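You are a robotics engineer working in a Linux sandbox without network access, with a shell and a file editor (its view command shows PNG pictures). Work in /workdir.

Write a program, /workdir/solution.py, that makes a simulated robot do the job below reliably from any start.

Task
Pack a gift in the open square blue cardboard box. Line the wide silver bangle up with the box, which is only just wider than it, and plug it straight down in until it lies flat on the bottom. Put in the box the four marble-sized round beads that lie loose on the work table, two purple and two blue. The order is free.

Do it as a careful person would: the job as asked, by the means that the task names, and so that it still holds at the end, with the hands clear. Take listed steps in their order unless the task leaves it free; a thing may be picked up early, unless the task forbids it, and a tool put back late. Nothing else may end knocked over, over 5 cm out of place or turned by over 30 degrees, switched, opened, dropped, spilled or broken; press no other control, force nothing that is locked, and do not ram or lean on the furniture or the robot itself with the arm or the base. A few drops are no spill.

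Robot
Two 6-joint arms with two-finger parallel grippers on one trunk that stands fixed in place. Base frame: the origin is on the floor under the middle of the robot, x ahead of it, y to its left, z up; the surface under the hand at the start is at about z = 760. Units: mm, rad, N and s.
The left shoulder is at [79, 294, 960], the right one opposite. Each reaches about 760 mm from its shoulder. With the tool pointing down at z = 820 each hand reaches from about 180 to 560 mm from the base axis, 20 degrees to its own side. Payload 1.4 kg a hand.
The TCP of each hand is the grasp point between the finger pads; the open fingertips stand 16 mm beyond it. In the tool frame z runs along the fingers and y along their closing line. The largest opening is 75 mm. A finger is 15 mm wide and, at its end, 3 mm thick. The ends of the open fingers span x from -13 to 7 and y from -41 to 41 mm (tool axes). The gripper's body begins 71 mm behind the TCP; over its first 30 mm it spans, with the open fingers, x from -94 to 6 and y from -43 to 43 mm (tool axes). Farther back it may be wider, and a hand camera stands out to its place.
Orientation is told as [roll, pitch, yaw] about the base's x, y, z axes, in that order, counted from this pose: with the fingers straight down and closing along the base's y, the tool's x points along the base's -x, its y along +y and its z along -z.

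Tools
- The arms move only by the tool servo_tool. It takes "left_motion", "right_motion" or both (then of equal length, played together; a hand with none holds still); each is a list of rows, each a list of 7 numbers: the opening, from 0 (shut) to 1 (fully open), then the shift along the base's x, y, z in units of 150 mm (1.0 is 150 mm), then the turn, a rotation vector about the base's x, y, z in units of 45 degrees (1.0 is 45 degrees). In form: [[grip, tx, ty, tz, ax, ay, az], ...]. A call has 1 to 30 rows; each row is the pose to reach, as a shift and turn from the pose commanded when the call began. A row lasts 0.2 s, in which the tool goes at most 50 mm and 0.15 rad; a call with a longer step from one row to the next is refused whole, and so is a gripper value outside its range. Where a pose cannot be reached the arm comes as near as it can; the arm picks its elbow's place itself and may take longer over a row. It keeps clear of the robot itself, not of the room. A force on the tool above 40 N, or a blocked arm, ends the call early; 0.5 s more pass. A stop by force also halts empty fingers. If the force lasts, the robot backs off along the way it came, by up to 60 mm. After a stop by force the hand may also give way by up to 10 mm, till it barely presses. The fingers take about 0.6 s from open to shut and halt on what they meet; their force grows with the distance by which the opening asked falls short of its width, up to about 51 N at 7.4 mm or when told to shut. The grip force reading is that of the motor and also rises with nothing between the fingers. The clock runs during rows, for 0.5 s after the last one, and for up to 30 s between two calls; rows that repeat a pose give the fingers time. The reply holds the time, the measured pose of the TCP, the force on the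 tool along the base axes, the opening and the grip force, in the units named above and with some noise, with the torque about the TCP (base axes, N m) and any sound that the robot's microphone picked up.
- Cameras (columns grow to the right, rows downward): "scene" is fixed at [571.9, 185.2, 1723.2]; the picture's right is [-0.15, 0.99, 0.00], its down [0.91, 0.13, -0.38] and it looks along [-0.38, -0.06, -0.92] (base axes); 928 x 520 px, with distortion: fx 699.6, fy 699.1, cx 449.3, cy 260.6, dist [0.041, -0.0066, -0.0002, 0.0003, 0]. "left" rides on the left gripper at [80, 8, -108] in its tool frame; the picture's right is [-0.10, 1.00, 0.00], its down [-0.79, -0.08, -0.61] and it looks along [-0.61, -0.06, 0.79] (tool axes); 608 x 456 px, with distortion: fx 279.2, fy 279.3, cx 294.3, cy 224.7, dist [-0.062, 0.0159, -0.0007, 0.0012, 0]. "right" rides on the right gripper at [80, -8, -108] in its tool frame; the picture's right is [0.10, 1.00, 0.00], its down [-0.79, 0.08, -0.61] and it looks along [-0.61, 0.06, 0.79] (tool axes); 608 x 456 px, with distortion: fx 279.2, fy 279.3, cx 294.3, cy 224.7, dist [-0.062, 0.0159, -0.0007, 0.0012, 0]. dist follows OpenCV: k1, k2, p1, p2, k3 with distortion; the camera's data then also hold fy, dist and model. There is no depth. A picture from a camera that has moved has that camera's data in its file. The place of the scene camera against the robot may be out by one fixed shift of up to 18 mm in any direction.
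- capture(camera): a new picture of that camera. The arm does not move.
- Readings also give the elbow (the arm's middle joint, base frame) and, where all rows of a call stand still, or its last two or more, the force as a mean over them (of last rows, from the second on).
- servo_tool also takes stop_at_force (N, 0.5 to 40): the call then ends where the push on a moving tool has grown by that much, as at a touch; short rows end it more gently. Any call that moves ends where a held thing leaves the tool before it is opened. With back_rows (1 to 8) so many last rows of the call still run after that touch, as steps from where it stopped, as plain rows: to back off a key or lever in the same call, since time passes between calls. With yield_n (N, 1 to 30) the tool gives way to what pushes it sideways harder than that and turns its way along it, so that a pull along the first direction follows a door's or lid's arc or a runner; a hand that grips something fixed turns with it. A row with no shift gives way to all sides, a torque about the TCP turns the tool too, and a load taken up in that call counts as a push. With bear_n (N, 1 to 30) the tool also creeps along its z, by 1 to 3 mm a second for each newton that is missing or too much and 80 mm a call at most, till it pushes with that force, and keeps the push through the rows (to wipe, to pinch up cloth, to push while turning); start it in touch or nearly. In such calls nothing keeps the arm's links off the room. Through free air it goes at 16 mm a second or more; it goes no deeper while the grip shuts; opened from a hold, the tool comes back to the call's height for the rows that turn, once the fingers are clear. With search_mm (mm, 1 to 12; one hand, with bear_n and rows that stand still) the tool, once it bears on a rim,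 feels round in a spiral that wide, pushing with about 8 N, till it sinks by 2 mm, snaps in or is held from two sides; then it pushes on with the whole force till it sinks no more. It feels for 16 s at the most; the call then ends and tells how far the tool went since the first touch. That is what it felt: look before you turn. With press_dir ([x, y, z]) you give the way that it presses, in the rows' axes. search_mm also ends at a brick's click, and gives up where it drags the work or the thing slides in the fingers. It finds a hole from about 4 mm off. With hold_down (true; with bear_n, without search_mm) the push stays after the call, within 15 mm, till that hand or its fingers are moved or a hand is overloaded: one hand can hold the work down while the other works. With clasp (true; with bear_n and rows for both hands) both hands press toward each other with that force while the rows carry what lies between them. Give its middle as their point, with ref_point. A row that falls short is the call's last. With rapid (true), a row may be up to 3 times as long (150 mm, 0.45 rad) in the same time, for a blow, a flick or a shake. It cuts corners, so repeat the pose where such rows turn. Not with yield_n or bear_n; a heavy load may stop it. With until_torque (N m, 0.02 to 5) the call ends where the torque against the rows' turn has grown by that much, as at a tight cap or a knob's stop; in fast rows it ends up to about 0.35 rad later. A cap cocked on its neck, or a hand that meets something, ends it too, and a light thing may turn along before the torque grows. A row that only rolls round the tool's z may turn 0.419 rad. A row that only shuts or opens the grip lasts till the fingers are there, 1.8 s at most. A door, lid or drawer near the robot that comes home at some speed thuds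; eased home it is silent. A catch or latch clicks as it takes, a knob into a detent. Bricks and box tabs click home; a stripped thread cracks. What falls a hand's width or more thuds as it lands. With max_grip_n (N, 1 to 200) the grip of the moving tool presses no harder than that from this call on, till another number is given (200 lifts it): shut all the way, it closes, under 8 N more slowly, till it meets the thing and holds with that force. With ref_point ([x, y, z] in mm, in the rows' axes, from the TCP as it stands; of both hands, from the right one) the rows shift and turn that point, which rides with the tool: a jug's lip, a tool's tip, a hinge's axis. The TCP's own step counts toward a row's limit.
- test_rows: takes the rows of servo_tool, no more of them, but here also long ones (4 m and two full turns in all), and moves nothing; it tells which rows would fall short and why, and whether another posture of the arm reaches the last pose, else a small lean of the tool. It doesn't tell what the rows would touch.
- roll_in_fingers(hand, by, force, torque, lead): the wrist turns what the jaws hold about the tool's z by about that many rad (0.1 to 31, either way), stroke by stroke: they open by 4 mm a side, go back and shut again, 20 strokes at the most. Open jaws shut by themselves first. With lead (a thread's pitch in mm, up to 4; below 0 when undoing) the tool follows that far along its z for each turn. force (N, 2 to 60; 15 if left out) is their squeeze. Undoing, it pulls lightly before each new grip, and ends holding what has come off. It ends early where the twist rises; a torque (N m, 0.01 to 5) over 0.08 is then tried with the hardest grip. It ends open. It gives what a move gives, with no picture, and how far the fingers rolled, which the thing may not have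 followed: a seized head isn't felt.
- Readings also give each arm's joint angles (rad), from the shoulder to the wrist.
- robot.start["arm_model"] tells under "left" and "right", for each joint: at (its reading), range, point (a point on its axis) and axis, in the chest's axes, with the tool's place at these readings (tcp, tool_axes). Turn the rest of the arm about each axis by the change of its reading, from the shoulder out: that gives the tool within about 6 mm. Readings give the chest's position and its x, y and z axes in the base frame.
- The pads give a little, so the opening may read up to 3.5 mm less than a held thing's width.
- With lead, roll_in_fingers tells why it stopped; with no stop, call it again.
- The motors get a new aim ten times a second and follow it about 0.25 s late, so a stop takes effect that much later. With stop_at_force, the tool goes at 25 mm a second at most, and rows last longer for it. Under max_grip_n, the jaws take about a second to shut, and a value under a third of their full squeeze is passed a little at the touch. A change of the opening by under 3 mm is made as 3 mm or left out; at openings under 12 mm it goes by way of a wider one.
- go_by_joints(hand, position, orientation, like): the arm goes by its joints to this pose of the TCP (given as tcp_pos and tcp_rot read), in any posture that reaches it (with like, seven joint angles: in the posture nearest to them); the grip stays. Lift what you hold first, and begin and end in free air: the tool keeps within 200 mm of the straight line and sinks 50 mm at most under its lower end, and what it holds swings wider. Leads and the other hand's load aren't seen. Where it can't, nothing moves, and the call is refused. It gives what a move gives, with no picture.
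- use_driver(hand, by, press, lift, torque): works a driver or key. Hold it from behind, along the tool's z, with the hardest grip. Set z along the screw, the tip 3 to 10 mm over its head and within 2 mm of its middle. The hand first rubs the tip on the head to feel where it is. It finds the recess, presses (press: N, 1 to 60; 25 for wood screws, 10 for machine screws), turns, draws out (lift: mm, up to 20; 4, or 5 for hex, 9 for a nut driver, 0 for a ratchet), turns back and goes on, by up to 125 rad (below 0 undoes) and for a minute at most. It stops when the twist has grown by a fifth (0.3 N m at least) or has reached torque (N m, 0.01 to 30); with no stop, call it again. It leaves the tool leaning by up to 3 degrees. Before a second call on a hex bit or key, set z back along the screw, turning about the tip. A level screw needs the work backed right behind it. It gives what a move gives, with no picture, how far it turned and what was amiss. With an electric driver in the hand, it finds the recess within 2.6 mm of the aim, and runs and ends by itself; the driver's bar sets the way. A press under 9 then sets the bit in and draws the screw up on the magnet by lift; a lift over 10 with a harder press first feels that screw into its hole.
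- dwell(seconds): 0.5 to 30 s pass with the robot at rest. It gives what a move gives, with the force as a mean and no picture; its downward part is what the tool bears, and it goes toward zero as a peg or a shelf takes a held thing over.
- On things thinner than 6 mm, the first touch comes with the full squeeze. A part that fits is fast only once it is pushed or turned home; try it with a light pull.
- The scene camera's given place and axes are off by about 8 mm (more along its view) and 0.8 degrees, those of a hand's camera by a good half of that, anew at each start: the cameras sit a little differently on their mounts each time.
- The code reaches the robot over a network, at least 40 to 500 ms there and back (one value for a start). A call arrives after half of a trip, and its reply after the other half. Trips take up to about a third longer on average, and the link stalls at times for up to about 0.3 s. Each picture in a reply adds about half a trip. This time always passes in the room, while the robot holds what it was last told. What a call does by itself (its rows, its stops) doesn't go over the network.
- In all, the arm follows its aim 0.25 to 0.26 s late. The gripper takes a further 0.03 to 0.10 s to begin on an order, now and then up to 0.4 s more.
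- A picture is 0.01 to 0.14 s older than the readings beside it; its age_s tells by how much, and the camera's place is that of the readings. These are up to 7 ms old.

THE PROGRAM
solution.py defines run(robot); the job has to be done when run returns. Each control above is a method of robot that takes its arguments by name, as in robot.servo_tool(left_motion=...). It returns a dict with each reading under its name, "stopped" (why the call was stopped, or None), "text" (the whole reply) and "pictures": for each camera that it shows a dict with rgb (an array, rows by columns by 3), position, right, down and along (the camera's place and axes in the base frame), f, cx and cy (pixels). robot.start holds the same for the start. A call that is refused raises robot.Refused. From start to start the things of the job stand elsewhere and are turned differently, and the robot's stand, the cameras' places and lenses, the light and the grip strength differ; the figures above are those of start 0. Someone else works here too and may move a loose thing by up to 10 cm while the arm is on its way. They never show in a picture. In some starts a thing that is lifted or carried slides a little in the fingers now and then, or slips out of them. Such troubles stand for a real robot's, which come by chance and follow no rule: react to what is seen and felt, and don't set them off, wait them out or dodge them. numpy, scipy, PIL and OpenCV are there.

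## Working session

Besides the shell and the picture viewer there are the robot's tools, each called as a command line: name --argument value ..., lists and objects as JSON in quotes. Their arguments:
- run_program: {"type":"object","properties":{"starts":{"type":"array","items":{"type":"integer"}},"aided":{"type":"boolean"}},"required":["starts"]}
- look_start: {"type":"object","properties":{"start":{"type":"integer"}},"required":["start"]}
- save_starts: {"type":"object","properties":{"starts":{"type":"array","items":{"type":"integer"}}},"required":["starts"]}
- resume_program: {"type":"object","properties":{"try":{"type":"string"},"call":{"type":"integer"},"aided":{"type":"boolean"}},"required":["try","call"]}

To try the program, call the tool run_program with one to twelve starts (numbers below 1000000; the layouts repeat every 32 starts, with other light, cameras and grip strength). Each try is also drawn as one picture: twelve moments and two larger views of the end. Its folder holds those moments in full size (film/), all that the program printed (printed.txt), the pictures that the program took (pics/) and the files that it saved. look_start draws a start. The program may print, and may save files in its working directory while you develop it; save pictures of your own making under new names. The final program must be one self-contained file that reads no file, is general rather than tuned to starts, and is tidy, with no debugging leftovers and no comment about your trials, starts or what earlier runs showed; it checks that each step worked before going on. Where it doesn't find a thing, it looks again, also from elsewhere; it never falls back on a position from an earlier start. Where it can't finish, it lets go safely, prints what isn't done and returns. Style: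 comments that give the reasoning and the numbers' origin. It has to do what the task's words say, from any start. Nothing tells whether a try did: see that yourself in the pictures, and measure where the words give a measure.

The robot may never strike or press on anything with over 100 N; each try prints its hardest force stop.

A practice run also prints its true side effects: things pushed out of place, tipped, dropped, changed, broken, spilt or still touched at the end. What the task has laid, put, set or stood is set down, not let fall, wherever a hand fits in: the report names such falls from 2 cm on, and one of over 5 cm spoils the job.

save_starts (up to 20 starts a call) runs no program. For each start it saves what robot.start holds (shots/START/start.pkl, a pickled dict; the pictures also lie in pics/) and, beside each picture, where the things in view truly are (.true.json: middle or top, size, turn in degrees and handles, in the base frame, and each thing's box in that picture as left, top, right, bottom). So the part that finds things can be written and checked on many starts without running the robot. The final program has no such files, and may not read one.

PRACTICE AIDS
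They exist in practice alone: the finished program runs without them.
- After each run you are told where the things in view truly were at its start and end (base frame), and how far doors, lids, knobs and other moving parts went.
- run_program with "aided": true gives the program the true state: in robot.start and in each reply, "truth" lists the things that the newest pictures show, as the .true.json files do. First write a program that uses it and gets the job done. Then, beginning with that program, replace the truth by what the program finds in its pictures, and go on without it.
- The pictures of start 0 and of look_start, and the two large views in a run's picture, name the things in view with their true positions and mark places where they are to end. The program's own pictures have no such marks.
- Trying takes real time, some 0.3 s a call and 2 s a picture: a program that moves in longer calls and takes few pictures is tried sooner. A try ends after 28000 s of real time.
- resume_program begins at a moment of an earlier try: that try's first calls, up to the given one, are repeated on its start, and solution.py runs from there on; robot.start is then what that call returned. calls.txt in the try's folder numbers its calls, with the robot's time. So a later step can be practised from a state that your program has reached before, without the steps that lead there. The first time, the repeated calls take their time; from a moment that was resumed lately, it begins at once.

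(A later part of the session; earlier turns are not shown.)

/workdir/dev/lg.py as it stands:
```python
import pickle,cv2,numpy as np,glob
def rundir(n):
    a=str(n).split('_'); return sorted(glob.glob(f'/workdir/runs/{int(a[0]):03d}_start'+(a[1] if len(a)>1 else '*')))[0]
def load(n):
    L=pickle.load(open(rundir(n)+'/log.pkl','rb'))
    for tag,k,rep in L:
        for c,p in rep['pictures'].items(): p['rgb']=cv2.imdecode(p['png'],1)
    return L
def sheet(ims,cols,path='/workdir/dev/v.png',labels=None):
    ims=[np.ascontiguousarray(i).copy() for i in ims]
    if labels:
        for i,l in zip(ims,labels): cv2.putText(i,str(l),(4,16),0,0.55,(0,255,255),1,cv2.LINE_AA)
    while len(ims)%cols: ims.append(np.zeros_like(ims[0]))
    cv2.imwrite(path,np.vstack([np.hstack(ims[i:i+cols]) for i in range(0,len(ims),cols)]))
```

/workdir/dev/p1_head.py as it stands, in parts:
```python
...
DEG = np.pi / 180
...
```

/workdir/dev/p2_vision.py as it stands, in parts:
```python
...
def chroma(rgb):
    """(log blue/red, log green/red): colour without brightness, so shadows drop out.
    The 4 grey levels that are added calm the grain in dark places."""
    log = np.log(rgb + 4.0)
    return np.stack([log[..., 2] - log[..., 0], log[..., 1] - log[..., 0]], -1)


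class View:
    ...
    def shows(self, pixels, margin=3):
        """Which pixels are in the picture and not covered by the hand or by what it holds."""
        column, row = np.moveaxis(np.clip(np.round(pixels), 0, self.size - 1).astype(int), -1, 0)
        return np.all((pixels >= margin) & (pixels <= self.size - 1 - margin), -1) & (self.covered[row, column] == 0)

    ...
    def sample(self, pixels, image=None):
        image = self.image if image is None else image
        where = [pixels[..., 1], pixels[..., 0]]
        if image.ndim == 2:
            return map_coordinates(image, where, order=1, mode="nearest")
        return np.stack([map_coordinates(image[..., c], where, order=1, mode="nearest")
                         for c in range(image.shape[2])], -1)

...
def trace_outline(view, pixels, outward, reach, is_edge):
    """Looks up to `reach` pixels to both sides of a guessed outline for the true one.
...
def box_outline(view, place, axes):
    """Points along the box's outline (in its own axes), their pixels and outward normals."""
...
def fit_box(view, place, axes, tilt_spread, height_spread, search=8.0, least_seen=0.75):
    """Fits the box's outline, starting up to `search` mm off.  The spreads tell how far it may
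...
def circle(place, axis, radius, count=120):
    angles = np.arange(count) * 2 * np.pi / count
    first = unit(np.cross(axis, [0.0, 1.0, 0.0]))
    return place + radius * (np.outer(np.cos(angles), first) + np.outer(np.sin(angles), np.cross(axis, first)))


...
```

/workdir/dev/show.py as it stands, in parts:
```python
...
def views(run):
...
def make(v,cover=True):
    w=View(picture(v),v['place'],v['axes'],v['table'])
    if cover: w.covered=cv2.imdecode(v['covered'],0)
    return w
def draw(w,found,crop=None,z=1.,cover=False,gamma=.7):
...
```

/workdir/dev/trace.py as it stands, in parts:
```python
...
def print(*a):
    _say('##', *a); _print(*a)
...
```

run_program --starts '[96,98,99,100,101,102,103,104,105,106,109,110]'

```text
start 96: the program ran to its end; ended at 254 s after 183 calls; force stops 0; side effects: none; picture: runs/036_start96/film.png
truly, at the start (base frame, mm): silver bangle middle [436.0, 153.0, 769.0], turned 56.0 degrees; gift box middle [299.0, 93.0, 773.0], turned -158.0 degrees; large amethyst bead middle [273.0, -19.0, 768.0], turned 113.0 degrees; large amethyst bead middle [311.0, 436.0, 768.0], turned -63.0 degrees; large lapis bead middle [455.0, -203.0, 768.0], turned 22.0 degrees; large lapis bead middle [425.0, -38.0, 768.0], turned -152.0 degrees; chain-nose pliers middle [580.0, 147.0, 764.0], turned -90.0 degrees; chain-nose pliers handle middle [616.0, 155.0, 764.0], turned to -0.0 degrees (shut 17.0, open 0.0); peacock pendant middle [588.0, 47.0, 766.0], turned -90.0 degrees; round pendant blank middle [566.0, -32.0, 761.0], turned -90.0 degrees; flat-nose pliers middle [607.0, 373.0, 764.0], turned -18.0 degrees; stone bead link middle [609.0, 63.0, 764.0], turned 90.0 degrees; wire-wrapped silk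 bead middle [633.0, 84.0, 765.0], turned -128.0 degrees; stone bead link middle [609.0, 32.0, 764.0], turned -90.0 degrees; stone bead link middle [653.0, 100.0, 764.0], turned 45.0 degrees; flat-nose pliers handle middle [610.0, 408.0, 764.0], turned to -0.0 degrees (shut 17.0, open 0.0)
truly, at the end (base frame, mm): silver bangle middle [297.0, 111.0, 773.0], turned 37.0 degrees; gift box middle [297.0, 111.0, 773.0], turned -156.0 degrees; large amethyst bead middle [314.0, 108.0, 772.0], turned 118.0 degrees; large amethyst bead middle [307.0, 132.0, 772.0], turned 79.0 degrees; large lapis bead middle [289.0, 102.0, 772.0], turned 69.0 degrees; large lapis bead middle [285.0, 131.0, 772.0], turned -165.0 degrees; leather polishing block middle [570.0, -480.0, 772.0], turned -20.0 degrees; turquoise bead middle [575.0, 455.0, 764.0], turned -43.0 degrees; copper disc middle [565.0, 635.0, 761.0], turned -90.0 degrees; steel bench block middle [590.0, 570.0, 769.0], turned -84.0 degrees; flat-nose pliers middle [607.0, 373.0, 764.0], turned -18.0 degrees; flat-nose pliers handle middle [610.0, 408.0, 764.0], turned to -0.0 degrees (shut 17.0, open 0.0); copper disc middle [605.0, 650.0, 761.0], turned -90.0 degrees; howlite bead middle [560.0, -305.0, 764.0], turned 4.0 degrees; measuring jug middle [620.0, -680.0, 832.0], turned 155.0 degrees; copper disc middle [632.0, 623.0, 761.0], turned -90.0 degrees
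truly, parts that move: chain-nose pliers handle turns from 17 (shut) to 0 (open) degrees: -0 at the start, -0 to -0 on the way, -0 at the end; flat-nose pliers handle turns from 17 (shut) to 0 (open) degrees: -0 at the start, -0 to -0 on the way, -0 at the end; round-nose pliers handle turns from 17 (shut) to 0 (open) degrees: -0 at the start, -0 to -0 on the way, -0 at the end; kitchen scale tare button slides from 0 (shut) to 2 (open) mm: -0 at the start, -0 to -0 on the way, -0 at the end

start 98: the program ran to its end; ended at 279 s after 194 calls; force stops 0; side effects: none; picture: runs/036_start98/film.png
truly, at the start (base frame, mm): silver bangle middle [484.0, 127.0, 769.0], turned -60.0 degrees; gift box middle [496.0, 6.0, 773.0], turned 68.0 degrees; large amethyst bead middle [495.0, -247.0, 768.0], turned -170.0 degrees; large amethyst bead middle [401.0, 363.0, 768.0], turned 63.0 degrees; large lapis bead middle [361.0, -200.0, 768.0], turned 163.0 degrees; large lapis bead middle [478.0, -115.0, 768.0], turned -39.0 degrees; round pendant blank middle [616.0, -132.0, 761.0], turned -90.0 degrees; peacock pendant middle [638.0, -53.0, 766.0], turned -90.0 degrees; copper disc middle [615.0, 535.0, 761.0], turned -90.0 degrees; steel bench block middle [640.0, 470.0, 769.0], turned -84.0 degrees; stone bead link middle [659.0, -68.0, 764.0], turned -90.0 degrees; round-nose pliers handle middle [639.0, -315.0, 764.0], turned to -0.0 degrees (shut 17.0, open 0.0); stone bead link middle [659.0, -37.0, 764.0], turned 90.0 degrees; wire-wrapped silk bead middle [676.0, -94.0, 765.0], turned -91.0 degrees; stone bead link middle [689.0, -118.0, 764.0], turned 174.0 degrees
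truly, at the end (base frame, mm): silver bangle middle [487.0, 7.0, 773.0], turned -72.0 degrees; gift box middle [487.0, 7.0, 773.0], turned 67.0 degrees; large amethyst bead middle [480.0, 21.0, 772.0], turned -162.0 degrees; large amethyst bead middle [478.0, -5.0, 772.0], turned 18.0 degrees; large lapis bead middle [507.0, 18.0, 772.0], turned -171.0 degrees; large lapis bead middle [498.0, 3.0, 772.0], turned -28.0 degrees; leather polishing block middle [620.0, -580.0, 772.0], turned -20.0 degrees; howlite bead middle [610.0, -405.0, 764.0], turned 4.0 degrees
truly, parts that move: round-nose pliers handle turns from 17 (shut) to 0 (open) degrees: -0 at the start, -0 to -0 on the way, -0 at the end; chain-nose pliers handle turns from 17 (shut) to 0 (open) degrees: -0 at the start, -0 to -0 on the way, -0 at the end; flat-nose pliers handle turns from 17 (shut) to 0 (open) degrees: -0 at the start, -0 to -0 on the way, -0 at the end
the fingers don't get round the bead

start 99: the program ran to its end; ended at 273 s after 180 calls; force stops 0; side effects: none; picture: runs/036_start99/film.png
truly, at the start (base frame, mm): silver bangle middle [518.0, 104.0, 769.0], turned 138.0 degrees; gift box middle [435.0, -146.0, 773.0], turned -68.0 degrees; large amethyst bead middle [323.0, -186.0, 768.0], turned -155.0 degrees; large amethyst bead middle [318.0, 111.0, 768.0], turned -5.0 degrees; large lapis bead middle [440.0, -237.0, 768.0], turned 9.0 degrees; large lapis bead middle [332.0, -87.0, 768.0], turned 64.0 degrees; round pendant blank middle [616.0, -132.0, 761.0], turned -90.0 degrees; round-nose pliers handle middle [639.0, -315.0, 764.0], turned to -0.0 degrees (shut 17.0, open 0.0); peacock pendant middle [638.0, -53.0, 766.0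], turned -90.0 degrees; round-nose pliers middle [663.0, -342.0, 764.0], turned 28.0 degrees; stone bead link middle [659.0, -68.0, 764.0], turned -90.0 degrees; wire-wrapped silk bead middle [676.0, -94.0, 765.0], turned -91.0 degrees; stone bead link middle [689.0, -118.0, 764.0], turned 174.0 degrees; stone bead link middle [659.0, -37.0, 764.0], turned 90.0 degrees; turquoise bead middle [625.0, 355.0, 764.0], turned -43.0 degrees; steel bench block middle [640.0, 470.0, 769.0], turned -84.0 degrees
truly, at the end (base frame, mm): silver bangle middle [480.0, -163.0, 773.0], turned 96.0 degrees; gift box middle [480.0, -163.0, 773.0], turned -68.0 degrees; large amethyst bead middle [499.0, -163.0, 772.0], turned -161.0 degrees; large amethyst bead middle [479.0, -152.0, 772.0], turned -42.0 degrees; large lapis bead middle [463.0, -172.0, 772.0], turned 27.0 degrees; large lapis bead middle [485.0, -179.0, 772.0], turned 42.0 degrees; leather polishing block middle [620.0, -580.0, 772.0], turned -20.0 degrees; howlite bead middle [610.0, -405.0, 764.0], turned 4.0 degrees
truly, parts that move: round-nose pliers handle turns from 17 (shut) to 0 (open) degrees: -0 at the start, -0 to -0 on the way, -0 at the end; chain-nose pliers handle turns from 17 (shut) to 0 (open) degrees: -0 at the start, -0 to -0 on the way, -0 at the end; flat-nose pliers handle turns from 17 (shut) to 0 (open) degrees: -0 at the start, -0 to -0 on the way, -0 at the end

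start 100: the program ran to its end; ended at 674 s after 469 calls; force stops 0; side effects: none; picture: runs/036_start100/film.png
truly, at the start (base frame, mm): silver bangle middle [415.0, 219.0, 769.0], turned -154.0 degrees; gift box middle [400.0, 99.0, 773.0], turned -13.0 degrees; large amethyst bead middle [444.0, -73.0, 768.0], turned 154.0 degrees; large amethyst bead middle [374.0, 376.0, 768.0], turned 71.0 degrees; large lapis bead middle [326.0, -343.0, 768.0], turned -115.0 degrees; large lapis bead middle [351.0, -215.0, 768.0], turned 129.0 degrees; chain-nose pliers middle [630.0, 147.0, 764.0], turned -90.0 degrees; round pendant blank middle [616.0, -32.0, 761.0], turned -90.0 degrees; peacock pendant middle [638.0, 47.0, 766.0], turned -90.0 degrees; round-nose pliers handle middle [639.0, -215.0, 764.0], turned to -0.0 degrees (shut 17.0, open 0.0); chain-nose pliers handle middle [666.0, 155.0, 764.0], turned to -0.0 degrees (shut 17.0, open 0.0); stone bead link middle [659.0, 63.0, 764.0], turned 90.0 degrees; stone bead link middle [659.0, 32.0, 764.0], turned -90.0 degrees; round-nose pliers middle [663.0, -242.0, 764.0], turned 28.0 degrees; wire-wrapped silk bead middle [683.0, 84.0, 765.0], turned -128.0 degrees
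truly, at the end (base frame, mm): silver bangle middle [405.0, 106.0, 773.0], turned -173.0 degrees; gift box middle [406.0, 106.0, 773.0], turned -12.0 degrees; large amethyst bead middle [394.0, 98.0, 772.0], turned 169.0 degrees; large amethyst bead middle [422.0, 92.0, 772.0], turned 48.0 degrees; large lapis bead middle [400.0, 119.0, 772.0], turned -59.0 degrees; large lapis bead middle [420.0, 109.0, 772.0], turned 128.0 degrees; leather polishing block middle [620.0, -480.0, 772.0], turned -20.0 degrees; turquoise bead middle [625.0, 455.0, 764.0], turned -43.0 degrees; copper disc middle [615.0, 635.0, 761.0], turned -90.0 degrees; steel bench block middle [640.0, 570.0, 769.0], turned -84.0 degrees; howlite bead middle [610.0, -305.0, 764.0], turned 4.0 degrees; flat-nose pliers middle [657.0, 373.0, 764.0], turned -18.0 degrees
truly, parts that move: round-nose pliers handle turns from 17 (shut) to 0 (open) degrees: -0 at the start, -0 to -0 on the way, -0 at the end; chain-nose pliers handle turns from 17 (shut) to 0 (open) degrees: -0 at the start, -0 to -0 on the way, -0 at the end; flat-nose pliers handle turns from 17 (shut) to 0 (open) degrees: -0 at the start, -0 to -0 on the way, -0 at the end
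the box isn't seen on the table under the bangle
the box isn't seen on the table under the bangle
the box isn't seen on the table under the bangle
the box isn't seen on the table under the bangle
the box isn't seen on the table under the bangle
the box isn't seen on the table under the bangle
the box isn't seen on the table under the bangle
the box isn't seen on the table under the bangle
the box isn't seen on the table under the bangle

start 101: the program ran to its end; ended at 208 s after 165 calls; force stops 0; side effects: none; picture: runs/036_start101/film.png
truly, at the start (base frame, mm): silver bangle middle [390.0, 85.0, 769.0], turned -42.0 degrees; gift box middle [354.0, -109.0, 773.0], turned 83.0 degrees; large amethyst bead middle [343.0, -247.0, 768.0], turned -40.0 degrees; large amethyst bead middle [446.0, 268.0, 768.0], turned 79.0 degrees; large lapis bead middle [406.0, -257.0, 768.0], turned -53.0 degrees; large lapis bead middle [422.0, -113.0, 768.0], turned 19.0 degrees; round pendant blank middle [616.0, -132.0, 761.0], turned -90.0 degrees; round-nose pliers handle middle [639.0, -315.0, 764.0], turned to -0.0 degrees (shut 17.0, open 0.0); howlite bead middle [610.0, -405.0, 764.0], turned 4.0 degrees; copper disc middle [615.0, 535.0, 761.0], turned -90.0 degrees; turquoise bead middle [625.0, 355.0, 764.0], turned -43.0 degrees; steel bench block middle [640.0, 470.0, 769.0], turned -84.0 degrees; round-nose pliers middle [663.0, -342.0, 764.0], turned 28.0 degrees; peacock pendant middle [638.0, -53.0, 766.0], turned -90.0 degrees; flat-nose pliers middle [657.0, 273.0, 764.0], turned -18.0 degrees; copper disc middle [655.0, 550.0, 761.0], turned -90.0 degrees
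truly, at the end (base frame, mm): silver bangle middle [339.0, -98.0, 773.0], turned -63.0 degrees; gift box middle [339.0, -98.0, 773.0], turned 81.0 degrees; large amethyst bead middle [322.0, -113.0, 772.0], turned -27.0 degrees; large amethyst bead middle [327.0, -89.0, 772.0], turned 15.0 degrees; large lapis bead middle [354.0, -85.0, 772.0], turned -39.0 degrees; large lapis bead middle [338.0, -105.0, 772.0], turned 22.0 degrees; copper disc middle [615.0, 535.0, 761.0], turned -90.0 degrees; leather polishing block middle [620.0, -580.0, 772.0], turned -20.0 degrees; howlite bead middle [610.0, -405.0, 764.0], turned 4.0 degrees; steel bench block middle [640.0, 470.0, 769.0], turned -84.0 degrees; copper disc middle [655.0, 550.0, 761.0], turned -90.0 degrees; turquoise bead middle [625.0, 355.0, 764.0], turned -43.0 degrees
truly, parts that move: round-nose pliers handle turns from 17 (shut) to 0 (open) degrees: -0 at the start, -0 to -0 on the way, -0 at the end; chain-nose pliers handle turns from 17 (shut) to 0 (open) degrees: -0 at the start, -0 to -0 on the way, -0 at the end; flat-nose pliers handle turns from 17 (shut) to 0 (open) degrees: -0 at the start, -0 to -0 on the way, -0 at the end

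start 102: the program ran to its end; ended at 220 s after 151 calls; force stops 0; side effects: none; picture: runs/036_start102/film.png
truly, at the start (base frame, mm): silver bangle middle [572.0, 180.0, 769.0], turned 54.0 degrees; gift box middle [489.0, 11.0, 773.0], turned -121.0 degrees; large amethyst bead middle [529.0, -111.0, 768.0], turned -75.0 degrees; large amethyst bead middle [464.0, 362.0, 768.0], turned -29.0 degrees; large lapis bead middle [562.0, -248.0, 768.0], turned -148.0 degrees; large lapis bead middle [399.0, -128.0, 768.0], turned 121.0 degrees
truly, at the end (base frame, mm): silver bangle middle [467.0, 18.0, 773.0], turned 28.0 degrees; gift box middle [467.0, 17.0, 773.0], turned -126.0 degrees; large amethyst bead middle [457.0, 16.0, 772.0], turned -61.0 degrees; large amethyst bead middle [457.0, 39.0, 772.0], turned -64.0 degrees; large lapis bead middle [477.0, 20.0, 772.0], turned -116.0 degrees; large lapis bead middle [485.0, 6.0, 772.0], turned -88.0 degrees
truly, parts that move: chain-nose pliers handle turns from 17 (shut) to 0 (open) degrees: -0 at the start, -0 to -0 on the way, -0 at the end; flat-nose pliers handle turns from 17 (shut) to 0 (open) degrees: -0 at the start, -0 to -0 on the way, -0 at the end; round-nose pliers handle turns from 17 (shut) to 0 (open) degrees: -0 at the start, -0 to -0 on the way, -0 at the end; kitchen scale tare button slides from 0 (shut) to 2 (open) mm: -0 at the start, -0 to -0 on the way, -0 at the end

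start 103: the program ran to its end; ended at 203 s after 168 calls; force stops 0; side effects: none; picture: runs/036_start103/film.png
truly, at the start (base frame, mm): silver bangle middle [425.0, 197.0, 769.0], turned -160.0 degrees; gift box middle [360.0, -37.0, 773.0], turned -1.0 degrees; large amethyst bead middle [357.0, -112.0, 768.0], turned -134.0 degrees; large amethyst bead middle [455.0, 306.0, 768.0], turned -79.0 degrees; large lapis bead middle [328.0, -175.0, 768.0], turned -144.0 degrees; large lapis bead middle [364.0, -180.0, 768.0], turned 100.0 degrees; round pendant blank middle [566.0, -82.0, 761.0], turned -90.0 degrees; chain-nose pliers middle [580.0, 97.0, 764.0], turned -90.0 degrees; peacock pendant middle [588.0, -3.0, 766.0], turned -90.0 degrees; round-nose pliers handle middle [589.0, -265.0, 764.0], turned to -0.0 degrees (shut 17.0, open 0.0); stone bead link middle [609.0, -18.0, 764.0], turned -90.0 degrees; wire-wrapped silk bead middle [626.0, -44.0, 765.0], turned -91.0 degrees; stone bead link middle [609.0, 13.0, 764.0], turned 90.0 degrees; chain-nose pliers handle middle [616.0, 105.0, 764.0], turned to -0.0 degrees (shut 17.0, open 0.0); round-nose pliers middle [613.0, -292.0, 764.0], turned 28.0 degrees; howlite bead middle [560.0, -355.0, 764.0], turned 4.0 degrees
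truly, at the end (base frame, mm): silver bangle middle [360.0, -17.0, 773.0], turned 167.0 degrees; gift box middle [360.0, -17.0, 773.0], turned 0.0 degrees; large amethyst bead middle [355.0, -14.0, 772.0], turned -128.0 degrees; large amethyst bead middle [364.0, 0.0, 772.0], turned -47.0 degrees; large lapis bead middle [346.0, -34.0, 772.0], turned -113.0 degrees; large lapis bead middle [378.0, -25.0, 772.0], turned 83.0 degrees; copper disc middle [565.0, 585.0, 761.0], turned -90.0 degrees; steel bench block middle [590.0, 520.0, 769.0], turned -84.0 degrees; howlite bead middle [560.0, -355.0, 764.0], turned 4.0 degrees; turquoise bead middle [575.0, 405.0, 764.0], turned -43.0 degrees; copper disc middle [605.0, 600.0, 761.0], turned -90.0 degrees; copper disc middle [632.0, 573.0, 761.0], turned -90.0 degrees; flat-nose pliers middle [607.0, 323.0, 764.0], turned -18.0 degrees; flat-nose pliers handle middle [610.0, 358.0, 764.0], turned to -0.0 degrees (shut 17.0, open 0.0); round-nose pliers middle [613.0, -292.0, 764.0], turned 28.0 degrees
truly, parts that move: round-nose pliers handle turns from 17 (shut) to 0 (open) degrees: -0 at the start, -0 to -0 on the way, -0 at the end; chain-nose pliers handle turns from 17 (shut) to 0 (open) degrees: -0 at the start, -0 to -0 on the way, -0 at the end; flat-nose pliers handle turns from 17 (shut) to 0 (open) degrees: -0 at the start, -0 to -0 on the way, -0 at the end

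start 104: the program ran to its end; ended at 248 s after 170 calls; force stops 0; side effects: none; picture: runs/036_start104/film.png
truly, at the start (base frame, mm): silver bangle middle [294.0, 197.0, 769.0], turned -124.0 degrees; gift box middle [453.0, 53.0, 773.0], turned 113.0 degrees; large amethyst bead middle [305.0, -223.0, 768.0], turned 53.0 degrees; large amethyst bead middle [284.0, 292.0, 768.0], turned -114.0 degrees; large lapis bead middle [456.0, -183.0, 768.0], turned -1.0 degrees; large lapis bead middle [285.0, -118.0, 768.0], turned -112.0 degrees; chain-nose pliers middle [580.0, 147.0, 764.0], turned -90.0 degrees; round pendant blank middle [566.0, -32.0, 761.0], turned -90.0 degrees; round-nose pliers handle middle [589.0, -215.0, 764.0], turned to -0.0 degrees (shut 17.0, open 0.0); peacock pendant middle [588.0, 47.0, 766.0], turned -90.0 degrees; round-nose pliers middle [613.0, -242.0, 764.0], turned 28.0 degrees; chain-nose pliers handle middle [616.0, 155.0, 764.0], turned to -0.0 degrees (shut 17.0, open 0.0); stone bead link middle [609.0, 63.0, 764.0], turned 90.0 degrees; stone bead link middle [609.0, 32.0, 764.0], turned -90.0 degrees; wire-wrapped silk bead middle [633.0, 84.0, 765.0], turned -128.0 degrees; wire-wrapped silk bead middle [626.0, 6.0, 765.0], turned -91.0 degrees
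truly, at the end (base frame, mm): silver bangle middle [456.0, 74.0, 773.0], turned -130.0 degrees; gift box middle [456.0, 74.0, 773.0], turned 118.0 degrees; large amethyst bead middle [456.0, 82.0, 772.0], turned 81.0 degrees; large amethyst bead middle [440.0, 70.0, 772.0], turned -162.0 degrees; large lapis bead middle [472.0, 92.0, 772.0], turned -22.0 degrees; large lapis bead middle [471.0, 55.0, 772.0], turned -72.0 degrees; leather polishing block middle [570.0, -480.0, 772.0], turned -20.0 degrees; steel bench block middle [590.0, 570.0, 769.0], turned -84.0 degrees; flat-nose pliers middle [607.0, 373.0, 764.0], turned -18.0 degrees; flat-nose pliers handle middle [610.0, 408.0, 764.0], turned to -0.0 degrees (shut 17.0, open 0.0); howlite bead middle [560.0, -305.0, 764.0], turned 4.0 degrees; measuring jug middle [620.0, -680.0, 832.0], turned 155.0 degrees
truly, parts that move: round-nose pliers handle turns from 17 (shut) to 0 (open) degrees: -0 at the start, -0 to -0 on the way, -0 at the end; chain-nose pliers handle turns from 17 (shut) to 0 (open) degrees: -0 at the start, -0 to -0 on the way, -0 at the end; flat-nose pliers handle turns from 17 (shut) to 0 (open) degrees: -0 at the start, -0 to -0 on the way, -0 at the end

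start 105: the program ran to its end; ended at 325 s after 220 calls; force stops 0; side effects: none; picture: runs/036_start105/film.png
truly, at the start (base frame, mm): silver bangle middle [544.0, 134.0, 769.0], turned 156.0 degrees; gift box middle [512.0, -90.0, 773.0], turned 17.0 degrees; large amethyst bead middle [360.0, -222.0, 768.0], turned 139.0 degrees; large amethyst bead middle [414.0, 418.0, 768.0], turned -131.0 degrees; large lapis bead middle [500.0, -366.0, 768.0], turned 116.0 degrees; large lapis bead middle [371.0, -1.0, 768.0], turned -74.0 degrees; round pendant blank middle [616.0, -82.0, 761.0], turned -90.0 degrees; peacock pendant middle [638.0, -3.0, 766.0], turned -90.0 degrees; turquoise bead middle [625.0, 405.0, 764.0], turned -43.0 degrees; round-nose pliers handle middle [639.0, -265.0, 764.0], turned to -0.0 degrees (shut 17.0, open 0.0); copper disc middle [615.0, 585.0, 761.0], turned -90.0 degrees; stone bead link middle [659.0, -18.0, 764.0], turned -90.0 degrees; steel bench block middle [640.0, 520.0, 769.0], turned -84.0 degrees; wire-wrapped silk bead middle [676.0, -44.0, 765.0], turned -91.0 degrees; stone bead link middle [659.0, 13.0, 764.0], turned 90.0 degrees; round-nose pliers middle [663.0, -292.0, 764.0], turned 28.0 degrees
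truly, at the end (base frame, mm): silver bangle middle [494.0, -87.0, 773.0], turned 100.0 degrees; gift box middle [494.0, -87.0, 773.0], turned 15.0 degrees; large amethyst bead middle [513.0, -78.0, 772.0], turned 136.0 degrees; large amethyst bead middle [499.0, -97.0, 772.0], turned 138.0 degrees; large lapis bead middle [489.0, -70.0, 772.0], turned -152.0 degrees; large lapis bead middle [477.0, -94.0, 772.0], turned -94.0 degrees; leather polishing block middle [620.0, -530.0, 772.0], turned -20.0 degrees; copper disc middle [615.0, 585.0, 761.0], turned -90.0 degrees; howlite bead middle [610.0, -355.0, 764.0], turned 4.0 degrees; steel bench block middle [640.0, 520.0, 769.0], turned -84.0 degrees; turquoise bead middle [625.0, 405.0, 764.0], turned -43.0 degrees
truly, parts that move: round-nose pliers handle turns from 17 (shut) to 0 (open) degrees: -0 at the start, -0 to -0 on the way, -0 at the end; chain-nose pliers handle turns from 17 (shut) to 0 (open) degrees: -0 at the start, -0 to -0 on the way, -0 at the end; kitchen scale tare button slides from 0 (shut) to 2 (open) mm: -0 at the start, -0 to -0 on the way, -0 at the end; flat-nose pliers handle turns from 17 (shut) to 0 (open) degrees: -0 at the start, -0 to -0 on the way, -0 at the end; caliper slide slides from 0 (shut) to 100 (open) mm: 22 at the start, 22 to 22 on the way, 22 at the end

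start 106: the program ran to its end; ended at 257 s after 169 calls; force stops 0; side effects: none; picture: runs/036_start106/film.png
truly, at the start (base frame, mm): silver bangle middle [485.0, 145.0, 769.0], turned -47.0 degrees; gift box middle [500.0, 28.0, 773.0], turned 152.0 degrees; large amethyst bead middle [433.0, -110.0, 768.0], turned -116.0 degrees; large amethyst bead middle [492.0, 352.0, 768.0], turned -118.0 degrees; large lapis bead middle [350.0, -167.0, 768.0], turned -164.0 degrees; large lapis bead middle [315.0, -61.0, 768.0], turned 92.0 degrees; round pendant blank middle [616.0, -82.0, 761.0], turned -90.0 degrees; chain-nose pliers middle [630.0, 97.0, 764.0], turned -90.0 degrees; round-nose pliers handle middle [639.0, -265.0, 764.0], turned to -0.0 degrees (shut 17.0, open 0.0); peacock pendant middle [638.0, -2.0, 766.0], turned -90.0 degrees
truly, at the end (base frame, mm): silver bangle middle [479.0, 28.0, 773.0], turned -57.0 degrees; gift box middle [480.0, 28.0, 773.0], turned 154.0 degrees; large amethyst bead middle [470.0, 23.0, 772.0], turned -103.0 degrees; large amethyst bead middle [477.0, 49.0, 772.0], turned -154.0 degrees; large lapis bead middle [487.0, 30.0, 772.0], turned -146.0 degrees; large lapis bead middle [503.0, 32.0, 772.0], turned 132.0 degrees; leather polishing block middle [620.0, -530.0, 772.0], turned -20.0 degrees; copper disc middle [615.0, 585.0, 761.0], turned -90.0 degrees; steel bench block middle [640.0, 520.0, 769.0], turned -84.0 degrees; turquoise bead middle [625.0, 405.0, 764.0], turned -43.0 degrees; howlite bead middle [610.0, -355.0, 764.0], turned 4.0 degrees
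truly, parts that move: round-nose pliers handle turns from 17 (shut) to 0 (open) degrees: -0 at the start, -0 to -0 on the way, -0 at the end; chain-nose pliers handle turns from 17 (shut) to 0 (open) degrees: -0 at the start, -0 to -0 on the way, -0 at the end; flat-nose pliers handle turns from 17 (shut) to 0 (open) degrees: -0 at the start, -0 to -0 on the way, -0 at the end

start 109: the program ran to its end; ended at 341 s after 208 calls; force stops 0; side effects: none; picture: runs/036_start109/film.png
truly, at the start (base frame, mm): silver bangle middle [450.0, 244.0, 769.0], turned 151.0 degrees; gift box middle [465.0, 106.0, 773.0], turned -38.0 degrees; large amethyst bead middle [374.0, -281.0, 768.0], turned -136.0 degrees; large amethyst bead middle [460.0, 329.0, 768.0], turned 127.0 degrees; large lapis bead middle [348.0, -203.0, 768.0], turned -134.0 degrees; large lapis bead middle [473.0, -84.0, 768.0], turned -108.0 degrees; round pendant blank middle [616.0, -32.0, 761.0], turned -90.0 degrees; round-nose pliers handle middle [639.0, -215.0, 764.0], turned to -0.0 degrees (shut 17.0, open 0.0); howlite bead middle [610.0, -305.0, 764.0], turned 4.0 degrees; round-nose pliers middle [663.0, -242.0, 764.0], turned 28.0 degrees; peacock pendant middle [638.0, 48.0, 766.0], turned -90.0 degrees; stone bead link middle [659.0, 32.0, 764.0], turned -90.0 degrees; wire-wrapped silk bead middle [676.0, 7.0, 765.0], turned -91.0 degrees; stone bead link middle [659.0, 63.0, 764.0], turned 90.0 degrees; turquoise bead middle [625.0, 455.0, 764.0], turned -43.0 degrees
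truly, at the end (base frame, mm): silver bangle middle [460.0, 116.0, 773.0], turned 133.0 degrees; gift box middle [460.0, 116.0, 773.0], turned -38.0 degrees; large amethyst bead middle [463.0, 126.0, 772.0], turned -69.0 degrees; large amethyst bead middle [438.0, 125.0, 772.0], turned 77.0 degrees; large lapis bead middle [457.0, 105.0, 772.0], turned -100.0 degrees; large lapis bead middle [477.0, 109.0, 772.0], turned -99.0 degrees; leather polishing block middle [620.0, -480.0, 772.0], turned -20.0 degrees; howlite bead middle [610.0, -305.0, 764.0], turned 4.0 degrees
truly, parts that move: round-nose pliers handle turns from 17 (shut) to 0 (open) degrees: -0 at the start, -0 to -0 on the way, -0 at the end; chain-nose pliers handle turns from 17 (shut) to 0 (open) degrees: -0 at the start, -0 to -0 on the way, -0 at the end; flat-nose pliers handle turns from 17 (shut) to 0 (open) degrees: -0 at the start, -0 to -0 on the way, -0 at the end
the fingers don't get round the bead

start 110: the program ran to its end; ended at 365 s after 224 calls; force stops 0; side effects: none; picture: runs/036_start110/film.png
truly, at the start (base frame, mm): silver bangle middle [501.0, 225.0, 769.0], turned 94.0 degrees; gift box middle [472.0, 121.0, 773.0], turned -11.0 degrees; large amethyst bead middle [444.0, -247.0, 768.0], turned -77.0 degrees; large amethyst bead middle [499.0, 291.0, 768.0], turned -176.0 degrees; large lapis bead middle [398.0, -339.0, 768.0], turned 27.0 degrees; large lapis bead middle [463.0, -69.0, 768.0], turned -82.0 degrees; turquoise bead middle [625.0, 455.0, 764.0], turned -43.0 degrees; round pendant blank middle [616.0, -32.0, 761.0], turned -90.0 degrees; steel bench block middle [640.0, 570.0, 769.0], turned -84.0 degrees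; copper disc middle [615.0, 635.0, 761.0], turned -90.0 degrees
truly, at the end (base frame, mm): silver bangle middle [464.0, 118.0, 773.0], turned 81.0 degrees; gift box middle [464.0, 117.0, 773.0], turned -10.0 degrees; large amethyst bead middle [467.0, 129.0, 772.0], turned -12.0 degrees; large amethyst bead middle [448.0, 125.0, 772.0], turned 161.0 degrees; large lapis bead middle [454.0, 96.0, 772.0], turned -165.0 degrees; large lapis bead middle [479.0, 100.0, 772.0], turned 126.0 degrees; leather polishing block middle [620.0, -480.0, 772.0], turned -20.0 degrees; turquoise bead middle [625.0, 455.0, 764.0], turned -43.0 degrees; copper disc middle [615.0, 635.0, 761.0], turned -90.0 degrees; steel bench block middle [640.0, 570.0, 769.0], turned -84.0 degrees
truly, parts that move: chain-nose pliers handle turns from 17 (shut) to 0 (open) degrees: -0 at the start, -0 to -0 on the way, -0 at the end; flat-nose pliers handle turns from 17 (shut) to 0 (open) degrees: -0 at the start, -0 to -0 on the way, -0 at the end; round-nose pliers handle turns from 17 (shut) to 0 (open) degrees: -0 at the start, -0 to -0 on the way, -0 at the end
```

```bash
cd /workdir/dev; cat tt.py | head -20; python3 tt.py 36_100 0 45 | cut -c1-210
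```

```text
"""tt.py run lo hi [words]: compact trace with truth"""
import sys,pickle,re,numpy as np
from lg import rundir
d=rundir(sys.argv[1]); lo,hi=int(sys.argv[2]),int(sys.argv[3]); words=(sys.argv[4] if len(sys.argv)>4 else 'bangle,gift').split(',')
T={e[1]:e[3].get('truth') or [] for e in pickle.load(open(d+'/trace.pkl','rb'))['log'][1:] if e[0]=='capture'}
n=0; out=[]
for l in open(d+'/trace.txt'):
    l=l.rstrip(); m=re.match(r'\[(\d+)\]',l)
    if m: n=int(m.group(1))
    if not lo<=n<=hi or 'test every' in l: continue
    l=re.sub(r' \(\d\.\ds\)','',l); l=re.sub(r'(?<=\d)\. ',' ',l); l=re.sub(r'(?<=\d)\.\]',']',l); l=re.sub(r' +',' ',l).replace('[ ','[').replace(' ]',']')
    l=re.sub(r'stopped in row \d+ \(\w+ hand\): ','STOP ',l)
    if 'capture' in l: l=l.replace('capture ','')+' TRUE '+' '.join('%s(%d,%d,%d/%d)'%(t['name'].split()[-1][:3],*t['centre'],t.get('tilt',0)) for t in T.get(n,[]) if any(w in t['name'] for w in words) and 'centre' in t)
    if ' to [' in l: l=re.sub(r' d \[.*?\] err',' err',l); l=re.sub(r'(err \[.*?\]) \[.*?\]',r'\1',l)
    if l.startswith(' ') and out: out[-1]+=' |'+re.sub(r'(fit_|find_|best_)\w+ ','',l)
    else: out.append(l)
print('\n'.join(o[:300] for o in out))
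[1] t=5 l to [255 515 950] rpy [0 0 50] err [-1.8 0.5 -1.3] F [-3.9, -4.1, -2.5] w 74.9
[2] t=9 r to [255 -515 950] rpy [0 0 -50] err [-0.5 1 -0.4] F [-1.2, 2.8, -1.3] w 74.9
[3] scene TRUE  | Box [376 115.6 750.3] yaw 77.3 lean [0.1 -0.2] 0.75 |  | Ring [394.6 233.9 764.2] lean [-0.1 -0] 0.41 | Bead [348.4 386.6 768] | Bead [332.6 -194 768] | Bead [421.8 -53.4 768] | Bead [309.7 -3
[4] t=14 l to [376 115.6 840.3] rpy [-0 -10 -30.3] err [-1.1 0.2 -0.9] F [-3.0, 2.0, 1.4] w 74.9
[5] left TRUE  | Box [400.1 93.3 760.3] yaw 75.4 lean [-0.6 0.8] 0.85 | 
[6] t=15 l to [399.4 94.4 849.8] rpy [0 -10 -31.2] err [0.4 0.8 -1] F [-5.7, 3.9, -0.8] w 74.9
[7] left TRUE  | Box [399.6 94.2 759.5] yaw 75.7 lean [-0.6 -0.2] 0.98 | 
[8] t=18 l to [415.1 212.7 833.4] rpy [0 -10 -13.8] err [1.5 1.2 0.3] F [5.2, -2.3, -2.1] w 74.9
[9] left TRUE  | Ring [415.2 218.1 777.8] lean [0.2 0.2] 0.27
[10] t=20 l to [413.1 218.7 807.8] rpy [0 -10 -13.8] err [-0.5 -1.6 1.2] F [-0.3, -1.8, 2.1] w 74.9
[11] left TRUE  | Ring [414.9 218.3 776.7] lean [0.3 -0.1] 0.32
[12] t=22 l opening 26 -> 26.2 force 0.2 moved [-0.6 0.6 -1.5] F [-3.6, 0.2, 1.5]
[13] t=24 l to [412.7 218.8 781.7] rpy [0 -10 -13.8] err [0 -0.6 0.3] F [-0.6, -0.7, 1.8] w 26.2
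[14] t=25 l to [412.7 218.8 767.7] rpy [0 -10 -13.8] err [-1 0 9] F [-0.9, -0.7, 7.2] w 26.2
[16] left TRUE  | Ring [413.8 218.2 778.8] lean [0.1 -0.2] 0.26
[17] t=28 l to [411.6 218.7 783.8] rpy [0 -10 -13.8] err [-2 -0.5 -0.9] F [-0.4, -0.2, -2.1] w 26.2
[18] left TRUE  | Ring [413.7 217 778.9] lean [0.4 -0.4] 0.25
[19] t=34 l opening 75 -> 50.4 force 0.0 moved [0.3 -0.3 1.1] F [0.0, -0.1, -0.8]
[20] left TRUE  | Ring [412.2 215.9 778.7] lean [1.3 -0.4] 0.18
[21] t=36 l to [409.8 218 829] rpy [0 -10 -13.8] err [-1.3 0.1 -3] F [-3.2, 1.1, -3.8] w 50.4
[22] t=39 l to [395.6 95.7 828.1] rpy [12.9 -16.3 -34.3] err [-0.9 1.3 -1.9] F [-4.5, 3.9, -0.7] w 50.4
[23] left TRUE  | Box [398.9 94.4 760.3] yaw 75.8 lean [0.8 -0.3] 0.99
[24] t=40 l to [396.6 96 821.5] rpy [12.9 -16.3 -34.3] err [-0.3 0.1 -1.8] F [-3.0, 3.0, -0.6] w 50.4
[25] left TRUE  | Box [399.8 94.1 761] yaw 75.7 lean [-0.2 0.2] 0.96
[26] t=42 l to [396.5 96.1 811.5] rpy [12.9 -16.3 -34.3] err [-2 1.8 -1.8] F [1.9, -2.0, -1.2] w 50.8
[27] left TRUE  | Box [399.8 94.8 761.2] yaw 75.7 lean [-0.1 0.1] 0.88
[28] t=43 l to [386.3 90.6 811.9] rpy [12.9 -16.3 -34.3] err [0.7 0.5 -1] F [2.1, -0.1, -2.9] w 50.8
[29] left TRUE  | Box [397.8 92.8 761.3] yaw 75.8 lean [0.2 -0.3] 0.99
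[30] t=45 l to [386.9 91 825.9] rpy [12.9 -16.3 -34.3] err [-0.1 -0.1 -1.6] F [0.8, -0.3, -3.5] w 50.8
[31] t=47 l to [397.6 96.3 830.1] rpy [-12.4 -3.3 -29.9] err [2 0.3 0.2] F [-4.2, 1.4, -1.0] w 50.8
[32] left TRUE  | Box [396.3 95.6 759.6] yaw 75.7 lean [-0.2 0.3] 0.94
[33] t=49 l to [395.9 99.5 820.5] rpy [-12.4 -3.3 -29.9] err [0.8 -0.2 -0.2] F [-0.1, -0.8, 0.2] w 50.8
[34] left TRUE  | Box [396.6 95.5 759.8] yaw 75.6 lean [-0.1 -0.2] 0.78
[35] t=50 l to [396.2 98.9 810.7] rpy [-12.4 -3.3 -29.9] err [1.1 -0.1 1] F [0.0, 0.1, 0.5] w 50.8
[36] left TRUE  | None | Box [396.2 95.3 759.3] yaw 75.8 lean [0.1 -0.2] 0.68
[37] t=52 l to [396.1 98.7 810.2] rpy [-12.4 -3.3 -29.9] err [-0.3 -0.2 0.5] F [-0.3, -0.6, 0.0] w 50.8
[38] left TRUE  | None | None
## the box isn't seen on the table under the bangle
[39] t=54 l to [395.8 98.5 827.2] rpy [-12.2 -3.4 -29.9] err [-0.4 0.1 -2.8] F [0.0, 0.4, -4.7] w 50.8
[40] left TRUE  | Box [395.5 94.3 760.4] yaw 75.4 lean [0 0.3] 0.83
[41] t=55 l to [395.4 98.6 827.2] rpy [-12.2 -3.1 -30] err [0.2 0.1 -1.5] F [-0.6, -0.3, -3.3] w 50.8
[42] t=58 l to [409.8 218 827.9] rpy [0 -10 -13.8] err [-1.2 -1.9 0.2] F [6.7, -1.7, -2.2] w 50.8
[43] t=60 l to [409.8 218 794.9] rpy [0 -10 -13.8] err [-0.5 0.4 1.6] F [2.6, -1.3, -0.7] w 50.8
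[44] t=61 l to [409.8 218 774.9] rpy [0 -10 -13.8] err [-2.2 -1.1 8.6] F [-1.0, 0.9, 5.2] w 50.8
[45] t=63 l to [409.8 218 766.9] rpy [0 -10 -13.8] err [-1.9 0.5 16] F [-2.8, 0.2, 10.6] w 50.8
```

```bash
cd /workdir/dev; python3 show.py 36_100 5 29 34 36 38 40 -c -n 3; sed -n 328,352p p2_vision.py >/dev/null; grep -n "def fit_box" -A32 p2_vision.py
```

```text
252:def fit_box(view, place, axes, tilt_spread, height_spread, search=8.0, least_seen=0.75):
253-    """Fits the box's outline, starting up to `search` mm off.  The spreads tell how far it may
254-    seem to lean and to be off the table, which is how far the camera's pose may be wrong."""
255-    first = max(3.0, search * view.scale(place))
256-    for reach in (first, max(3.0, first / 2), 3.0, 1.5, 1.5):
257-        points, pixels, normals = box_outline(view, place, axes)
258-        found, good = trace_outline(view, pixels, normals, round(reach), box_edge)
259-        if good.sum() < 20:
260-            return None
261-        noise = max(0.25, reach / 6)
262-
263-        def misfit(x):
264-            new_place, new_axes = place + x[3:], turn(x[:3]) @ axes
265-            miss = np.sum((view.pixel(points[good] @ new_axes.T + new_place) - found[good]) * normals[good], 1)
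266-            # Neighbouring points err alike, so about twelve of them count as one measurement.
267-            return np.r_[robust(miss / noise) / 3.5, new_axes[:2, 2] / tilt_spread,
268-                         (new_place[2] - view.table) / height_spread, x[3:] / 50]
269-
270-        x = least_squares(misfit, np.zeros(6), x_scale=[0.01] * 3 + [1] * 3, method="lm").x
271-        place, axes = place + x[3:], turn(x[:3]) @ axes
272-    miss = np.sum((view.pixel(points @ axes.T + place) - found) * normals, 1)
273-    close = good & (np.abs(miss) < 1.0)
274-    # Edges that face all ways pin the box down; one or two alone would not.
275-    spread = np.linalg.eigvalsh(np.cov(normals[close].T))[0] if close.sum() > 10 else 0.0
276-    seen = close.sum() / max(view.shows(found).sum(), 1)
277-    if close.mean() < 0.3 or seen < least_seen or spread < 0.04:
278-        return None
279-    return Box(place, axes, seen)
280-
281-
282-def find_box(view, tilt_spread, height_spread, least_seen=0.75):
283-    """The box anywhere in the picture, or None."""
284-    mask = cv2.morphologyEx(is_teal(view.tint).astype(np.uint8), cv2.MORPH_OPEN, np.ones((3, 3)))
```

View /workdir/dev/v.png

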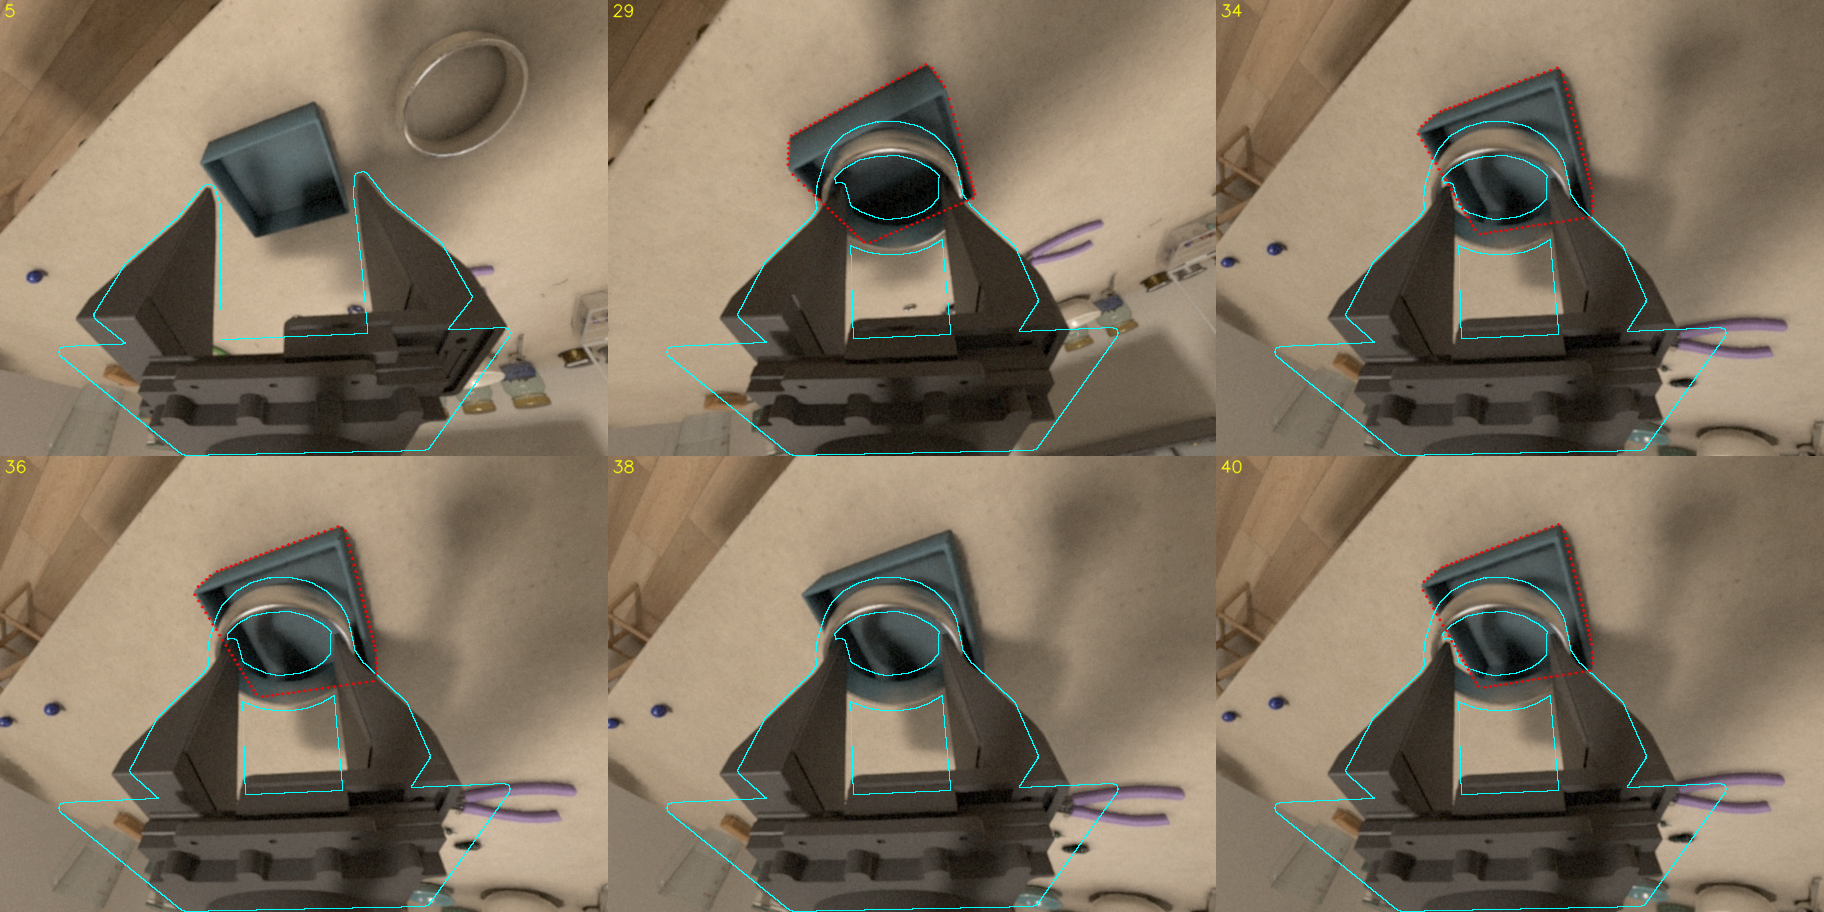

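```bash
cd /workdir/dev; cat > t_x.py <<'E'
from show import *
np.set_printoptions(precision=2,suppress=True,linewidth=200)
V,_=views('36_100'); ims=[]
b=[x for k,x in V[36]['found'] if k=='Box'][0]
for n in (36,38):
    w=make(V[n]); box=fit_box(w,b[0],b[1],1.5*DEG,6.0,8.0,0.0); print(n,box and (box.place,box.seen))
    pl,ax=(box.place,box.axes) if box else b[:2]
    pts,px,nr=box_outline(w,pl,ax); found,good=trace_outline(w,px,nr,2,box_edge)
    miss=np.sum((px-found)*nr,1); sh=w.shows(found)
    print('total',len(px),'shown',sh.sum(),'good',good.sum(),'close',(good&(abs(miss)<1)).sum())
    x0,y0,z=170,50,4
    im=draw(w,[],(x0,y0,x0+230,y0+200),z)
    for p,g,s,m in zip(found,good,sh,miss):
        if s: cv2.circle(im,tuple(((p-[x0,y0]+.5)*z).astype(int)),2,(0,255,0) if g and abs(m)<1 else (0,255,255) if g else (0,0,255),-1)
    ims.append(im)
    if n==38:
        for i in np.nonzero(sh&~good)[0][::5]:
            a,o=w.sample(px[i:i+1]-2*nr[i:i+1])[0],w.sample(px[i:i+1]+2*nr[i:i+1])[0]
            print(px[i],a,o,'bluer',(chroma(a)-chroma(o))[0].round(2),'darker',((o[0]+4)/(a[0]+4)).round(2),'out tint',chroma(o)-w.table_tint)
cv2.imwrite('v.png',np.hstack(ims))
E
python3 t_x.py; grep -n "isn't seen" -B3 ../runs/036_start100/trace.txt | grep capture
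```

```text
36 (array([396.25,  95.23, 759.29]), np.float64(0.6857142857142857))
total 282 shown 175 good 124 close 120
38 (array([395.6 ,  94.4 , 759.74]), np.float64(0.7052023121387283))
total 283 shown 173 good 127 close 123
[347.57  87.15] [32.01 32.52 28.29] [51.02 43.35 33.33] bluer 0.28 darker 1.53 out tint [0.02 0.01]
[351.63 103.02] [33.38 32.62 30.14] [41.98 36.05 27.91] bluer 0.27 darker 1.23 out tint [0.04 0.03]
[354.91 115.91] [30.53 30.97 26.01] [39.39 33.97 26.55] bluer 0.21 darker 1.26 out tint [0.06 0.03]
[357.5  126.17] [28.94 30.91 25.77] [38.21 32.89 24.81] bluer 0.28 darker 1.28 out tint [0.03 0.03]
[360.46 137.94] [28.55 30.23 26.28] [40.36 35.31 27.62] bluer 0.27 darker 1.36 out tint [0.07 0.04]
[362.81 147.33] [31.83 33.48 30.1 ] [46.89 41.43 33.86] bluer 0.25 darker 1.42 out tint [0.11 0.05]
[365.93 159.86] [26.28 27.64 24.64] [45.62 38.42 29.32] bluer 0.34 darker 1.64 out tint [0.01 0.01]
[368.46 170.06] [30.41 30.41 27.15] [46.58 40.48 31.8 ] bluer 0.25 darker 1.47 out tint [0.06 0.04]
[371.25 181.39] [28.7  30.09 26.22] [40.29 34.96 28.  ] bluer 0.25 darker 1.35 out tint [0.09 0.04]
[373.51 190.62] [27.92 29.57 27.24] [44.58 38.58 31.48] bluer 0.29 darker 1.52 out tint [0.1  0.03]
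58-[38] capture left
107-[71] capture left
155-[104] capture left
206-[139] capture left
256-[173] capture left
311-[210] capture left
362-[245] capture left
412-[279] capture left
463-[314] capture left
```

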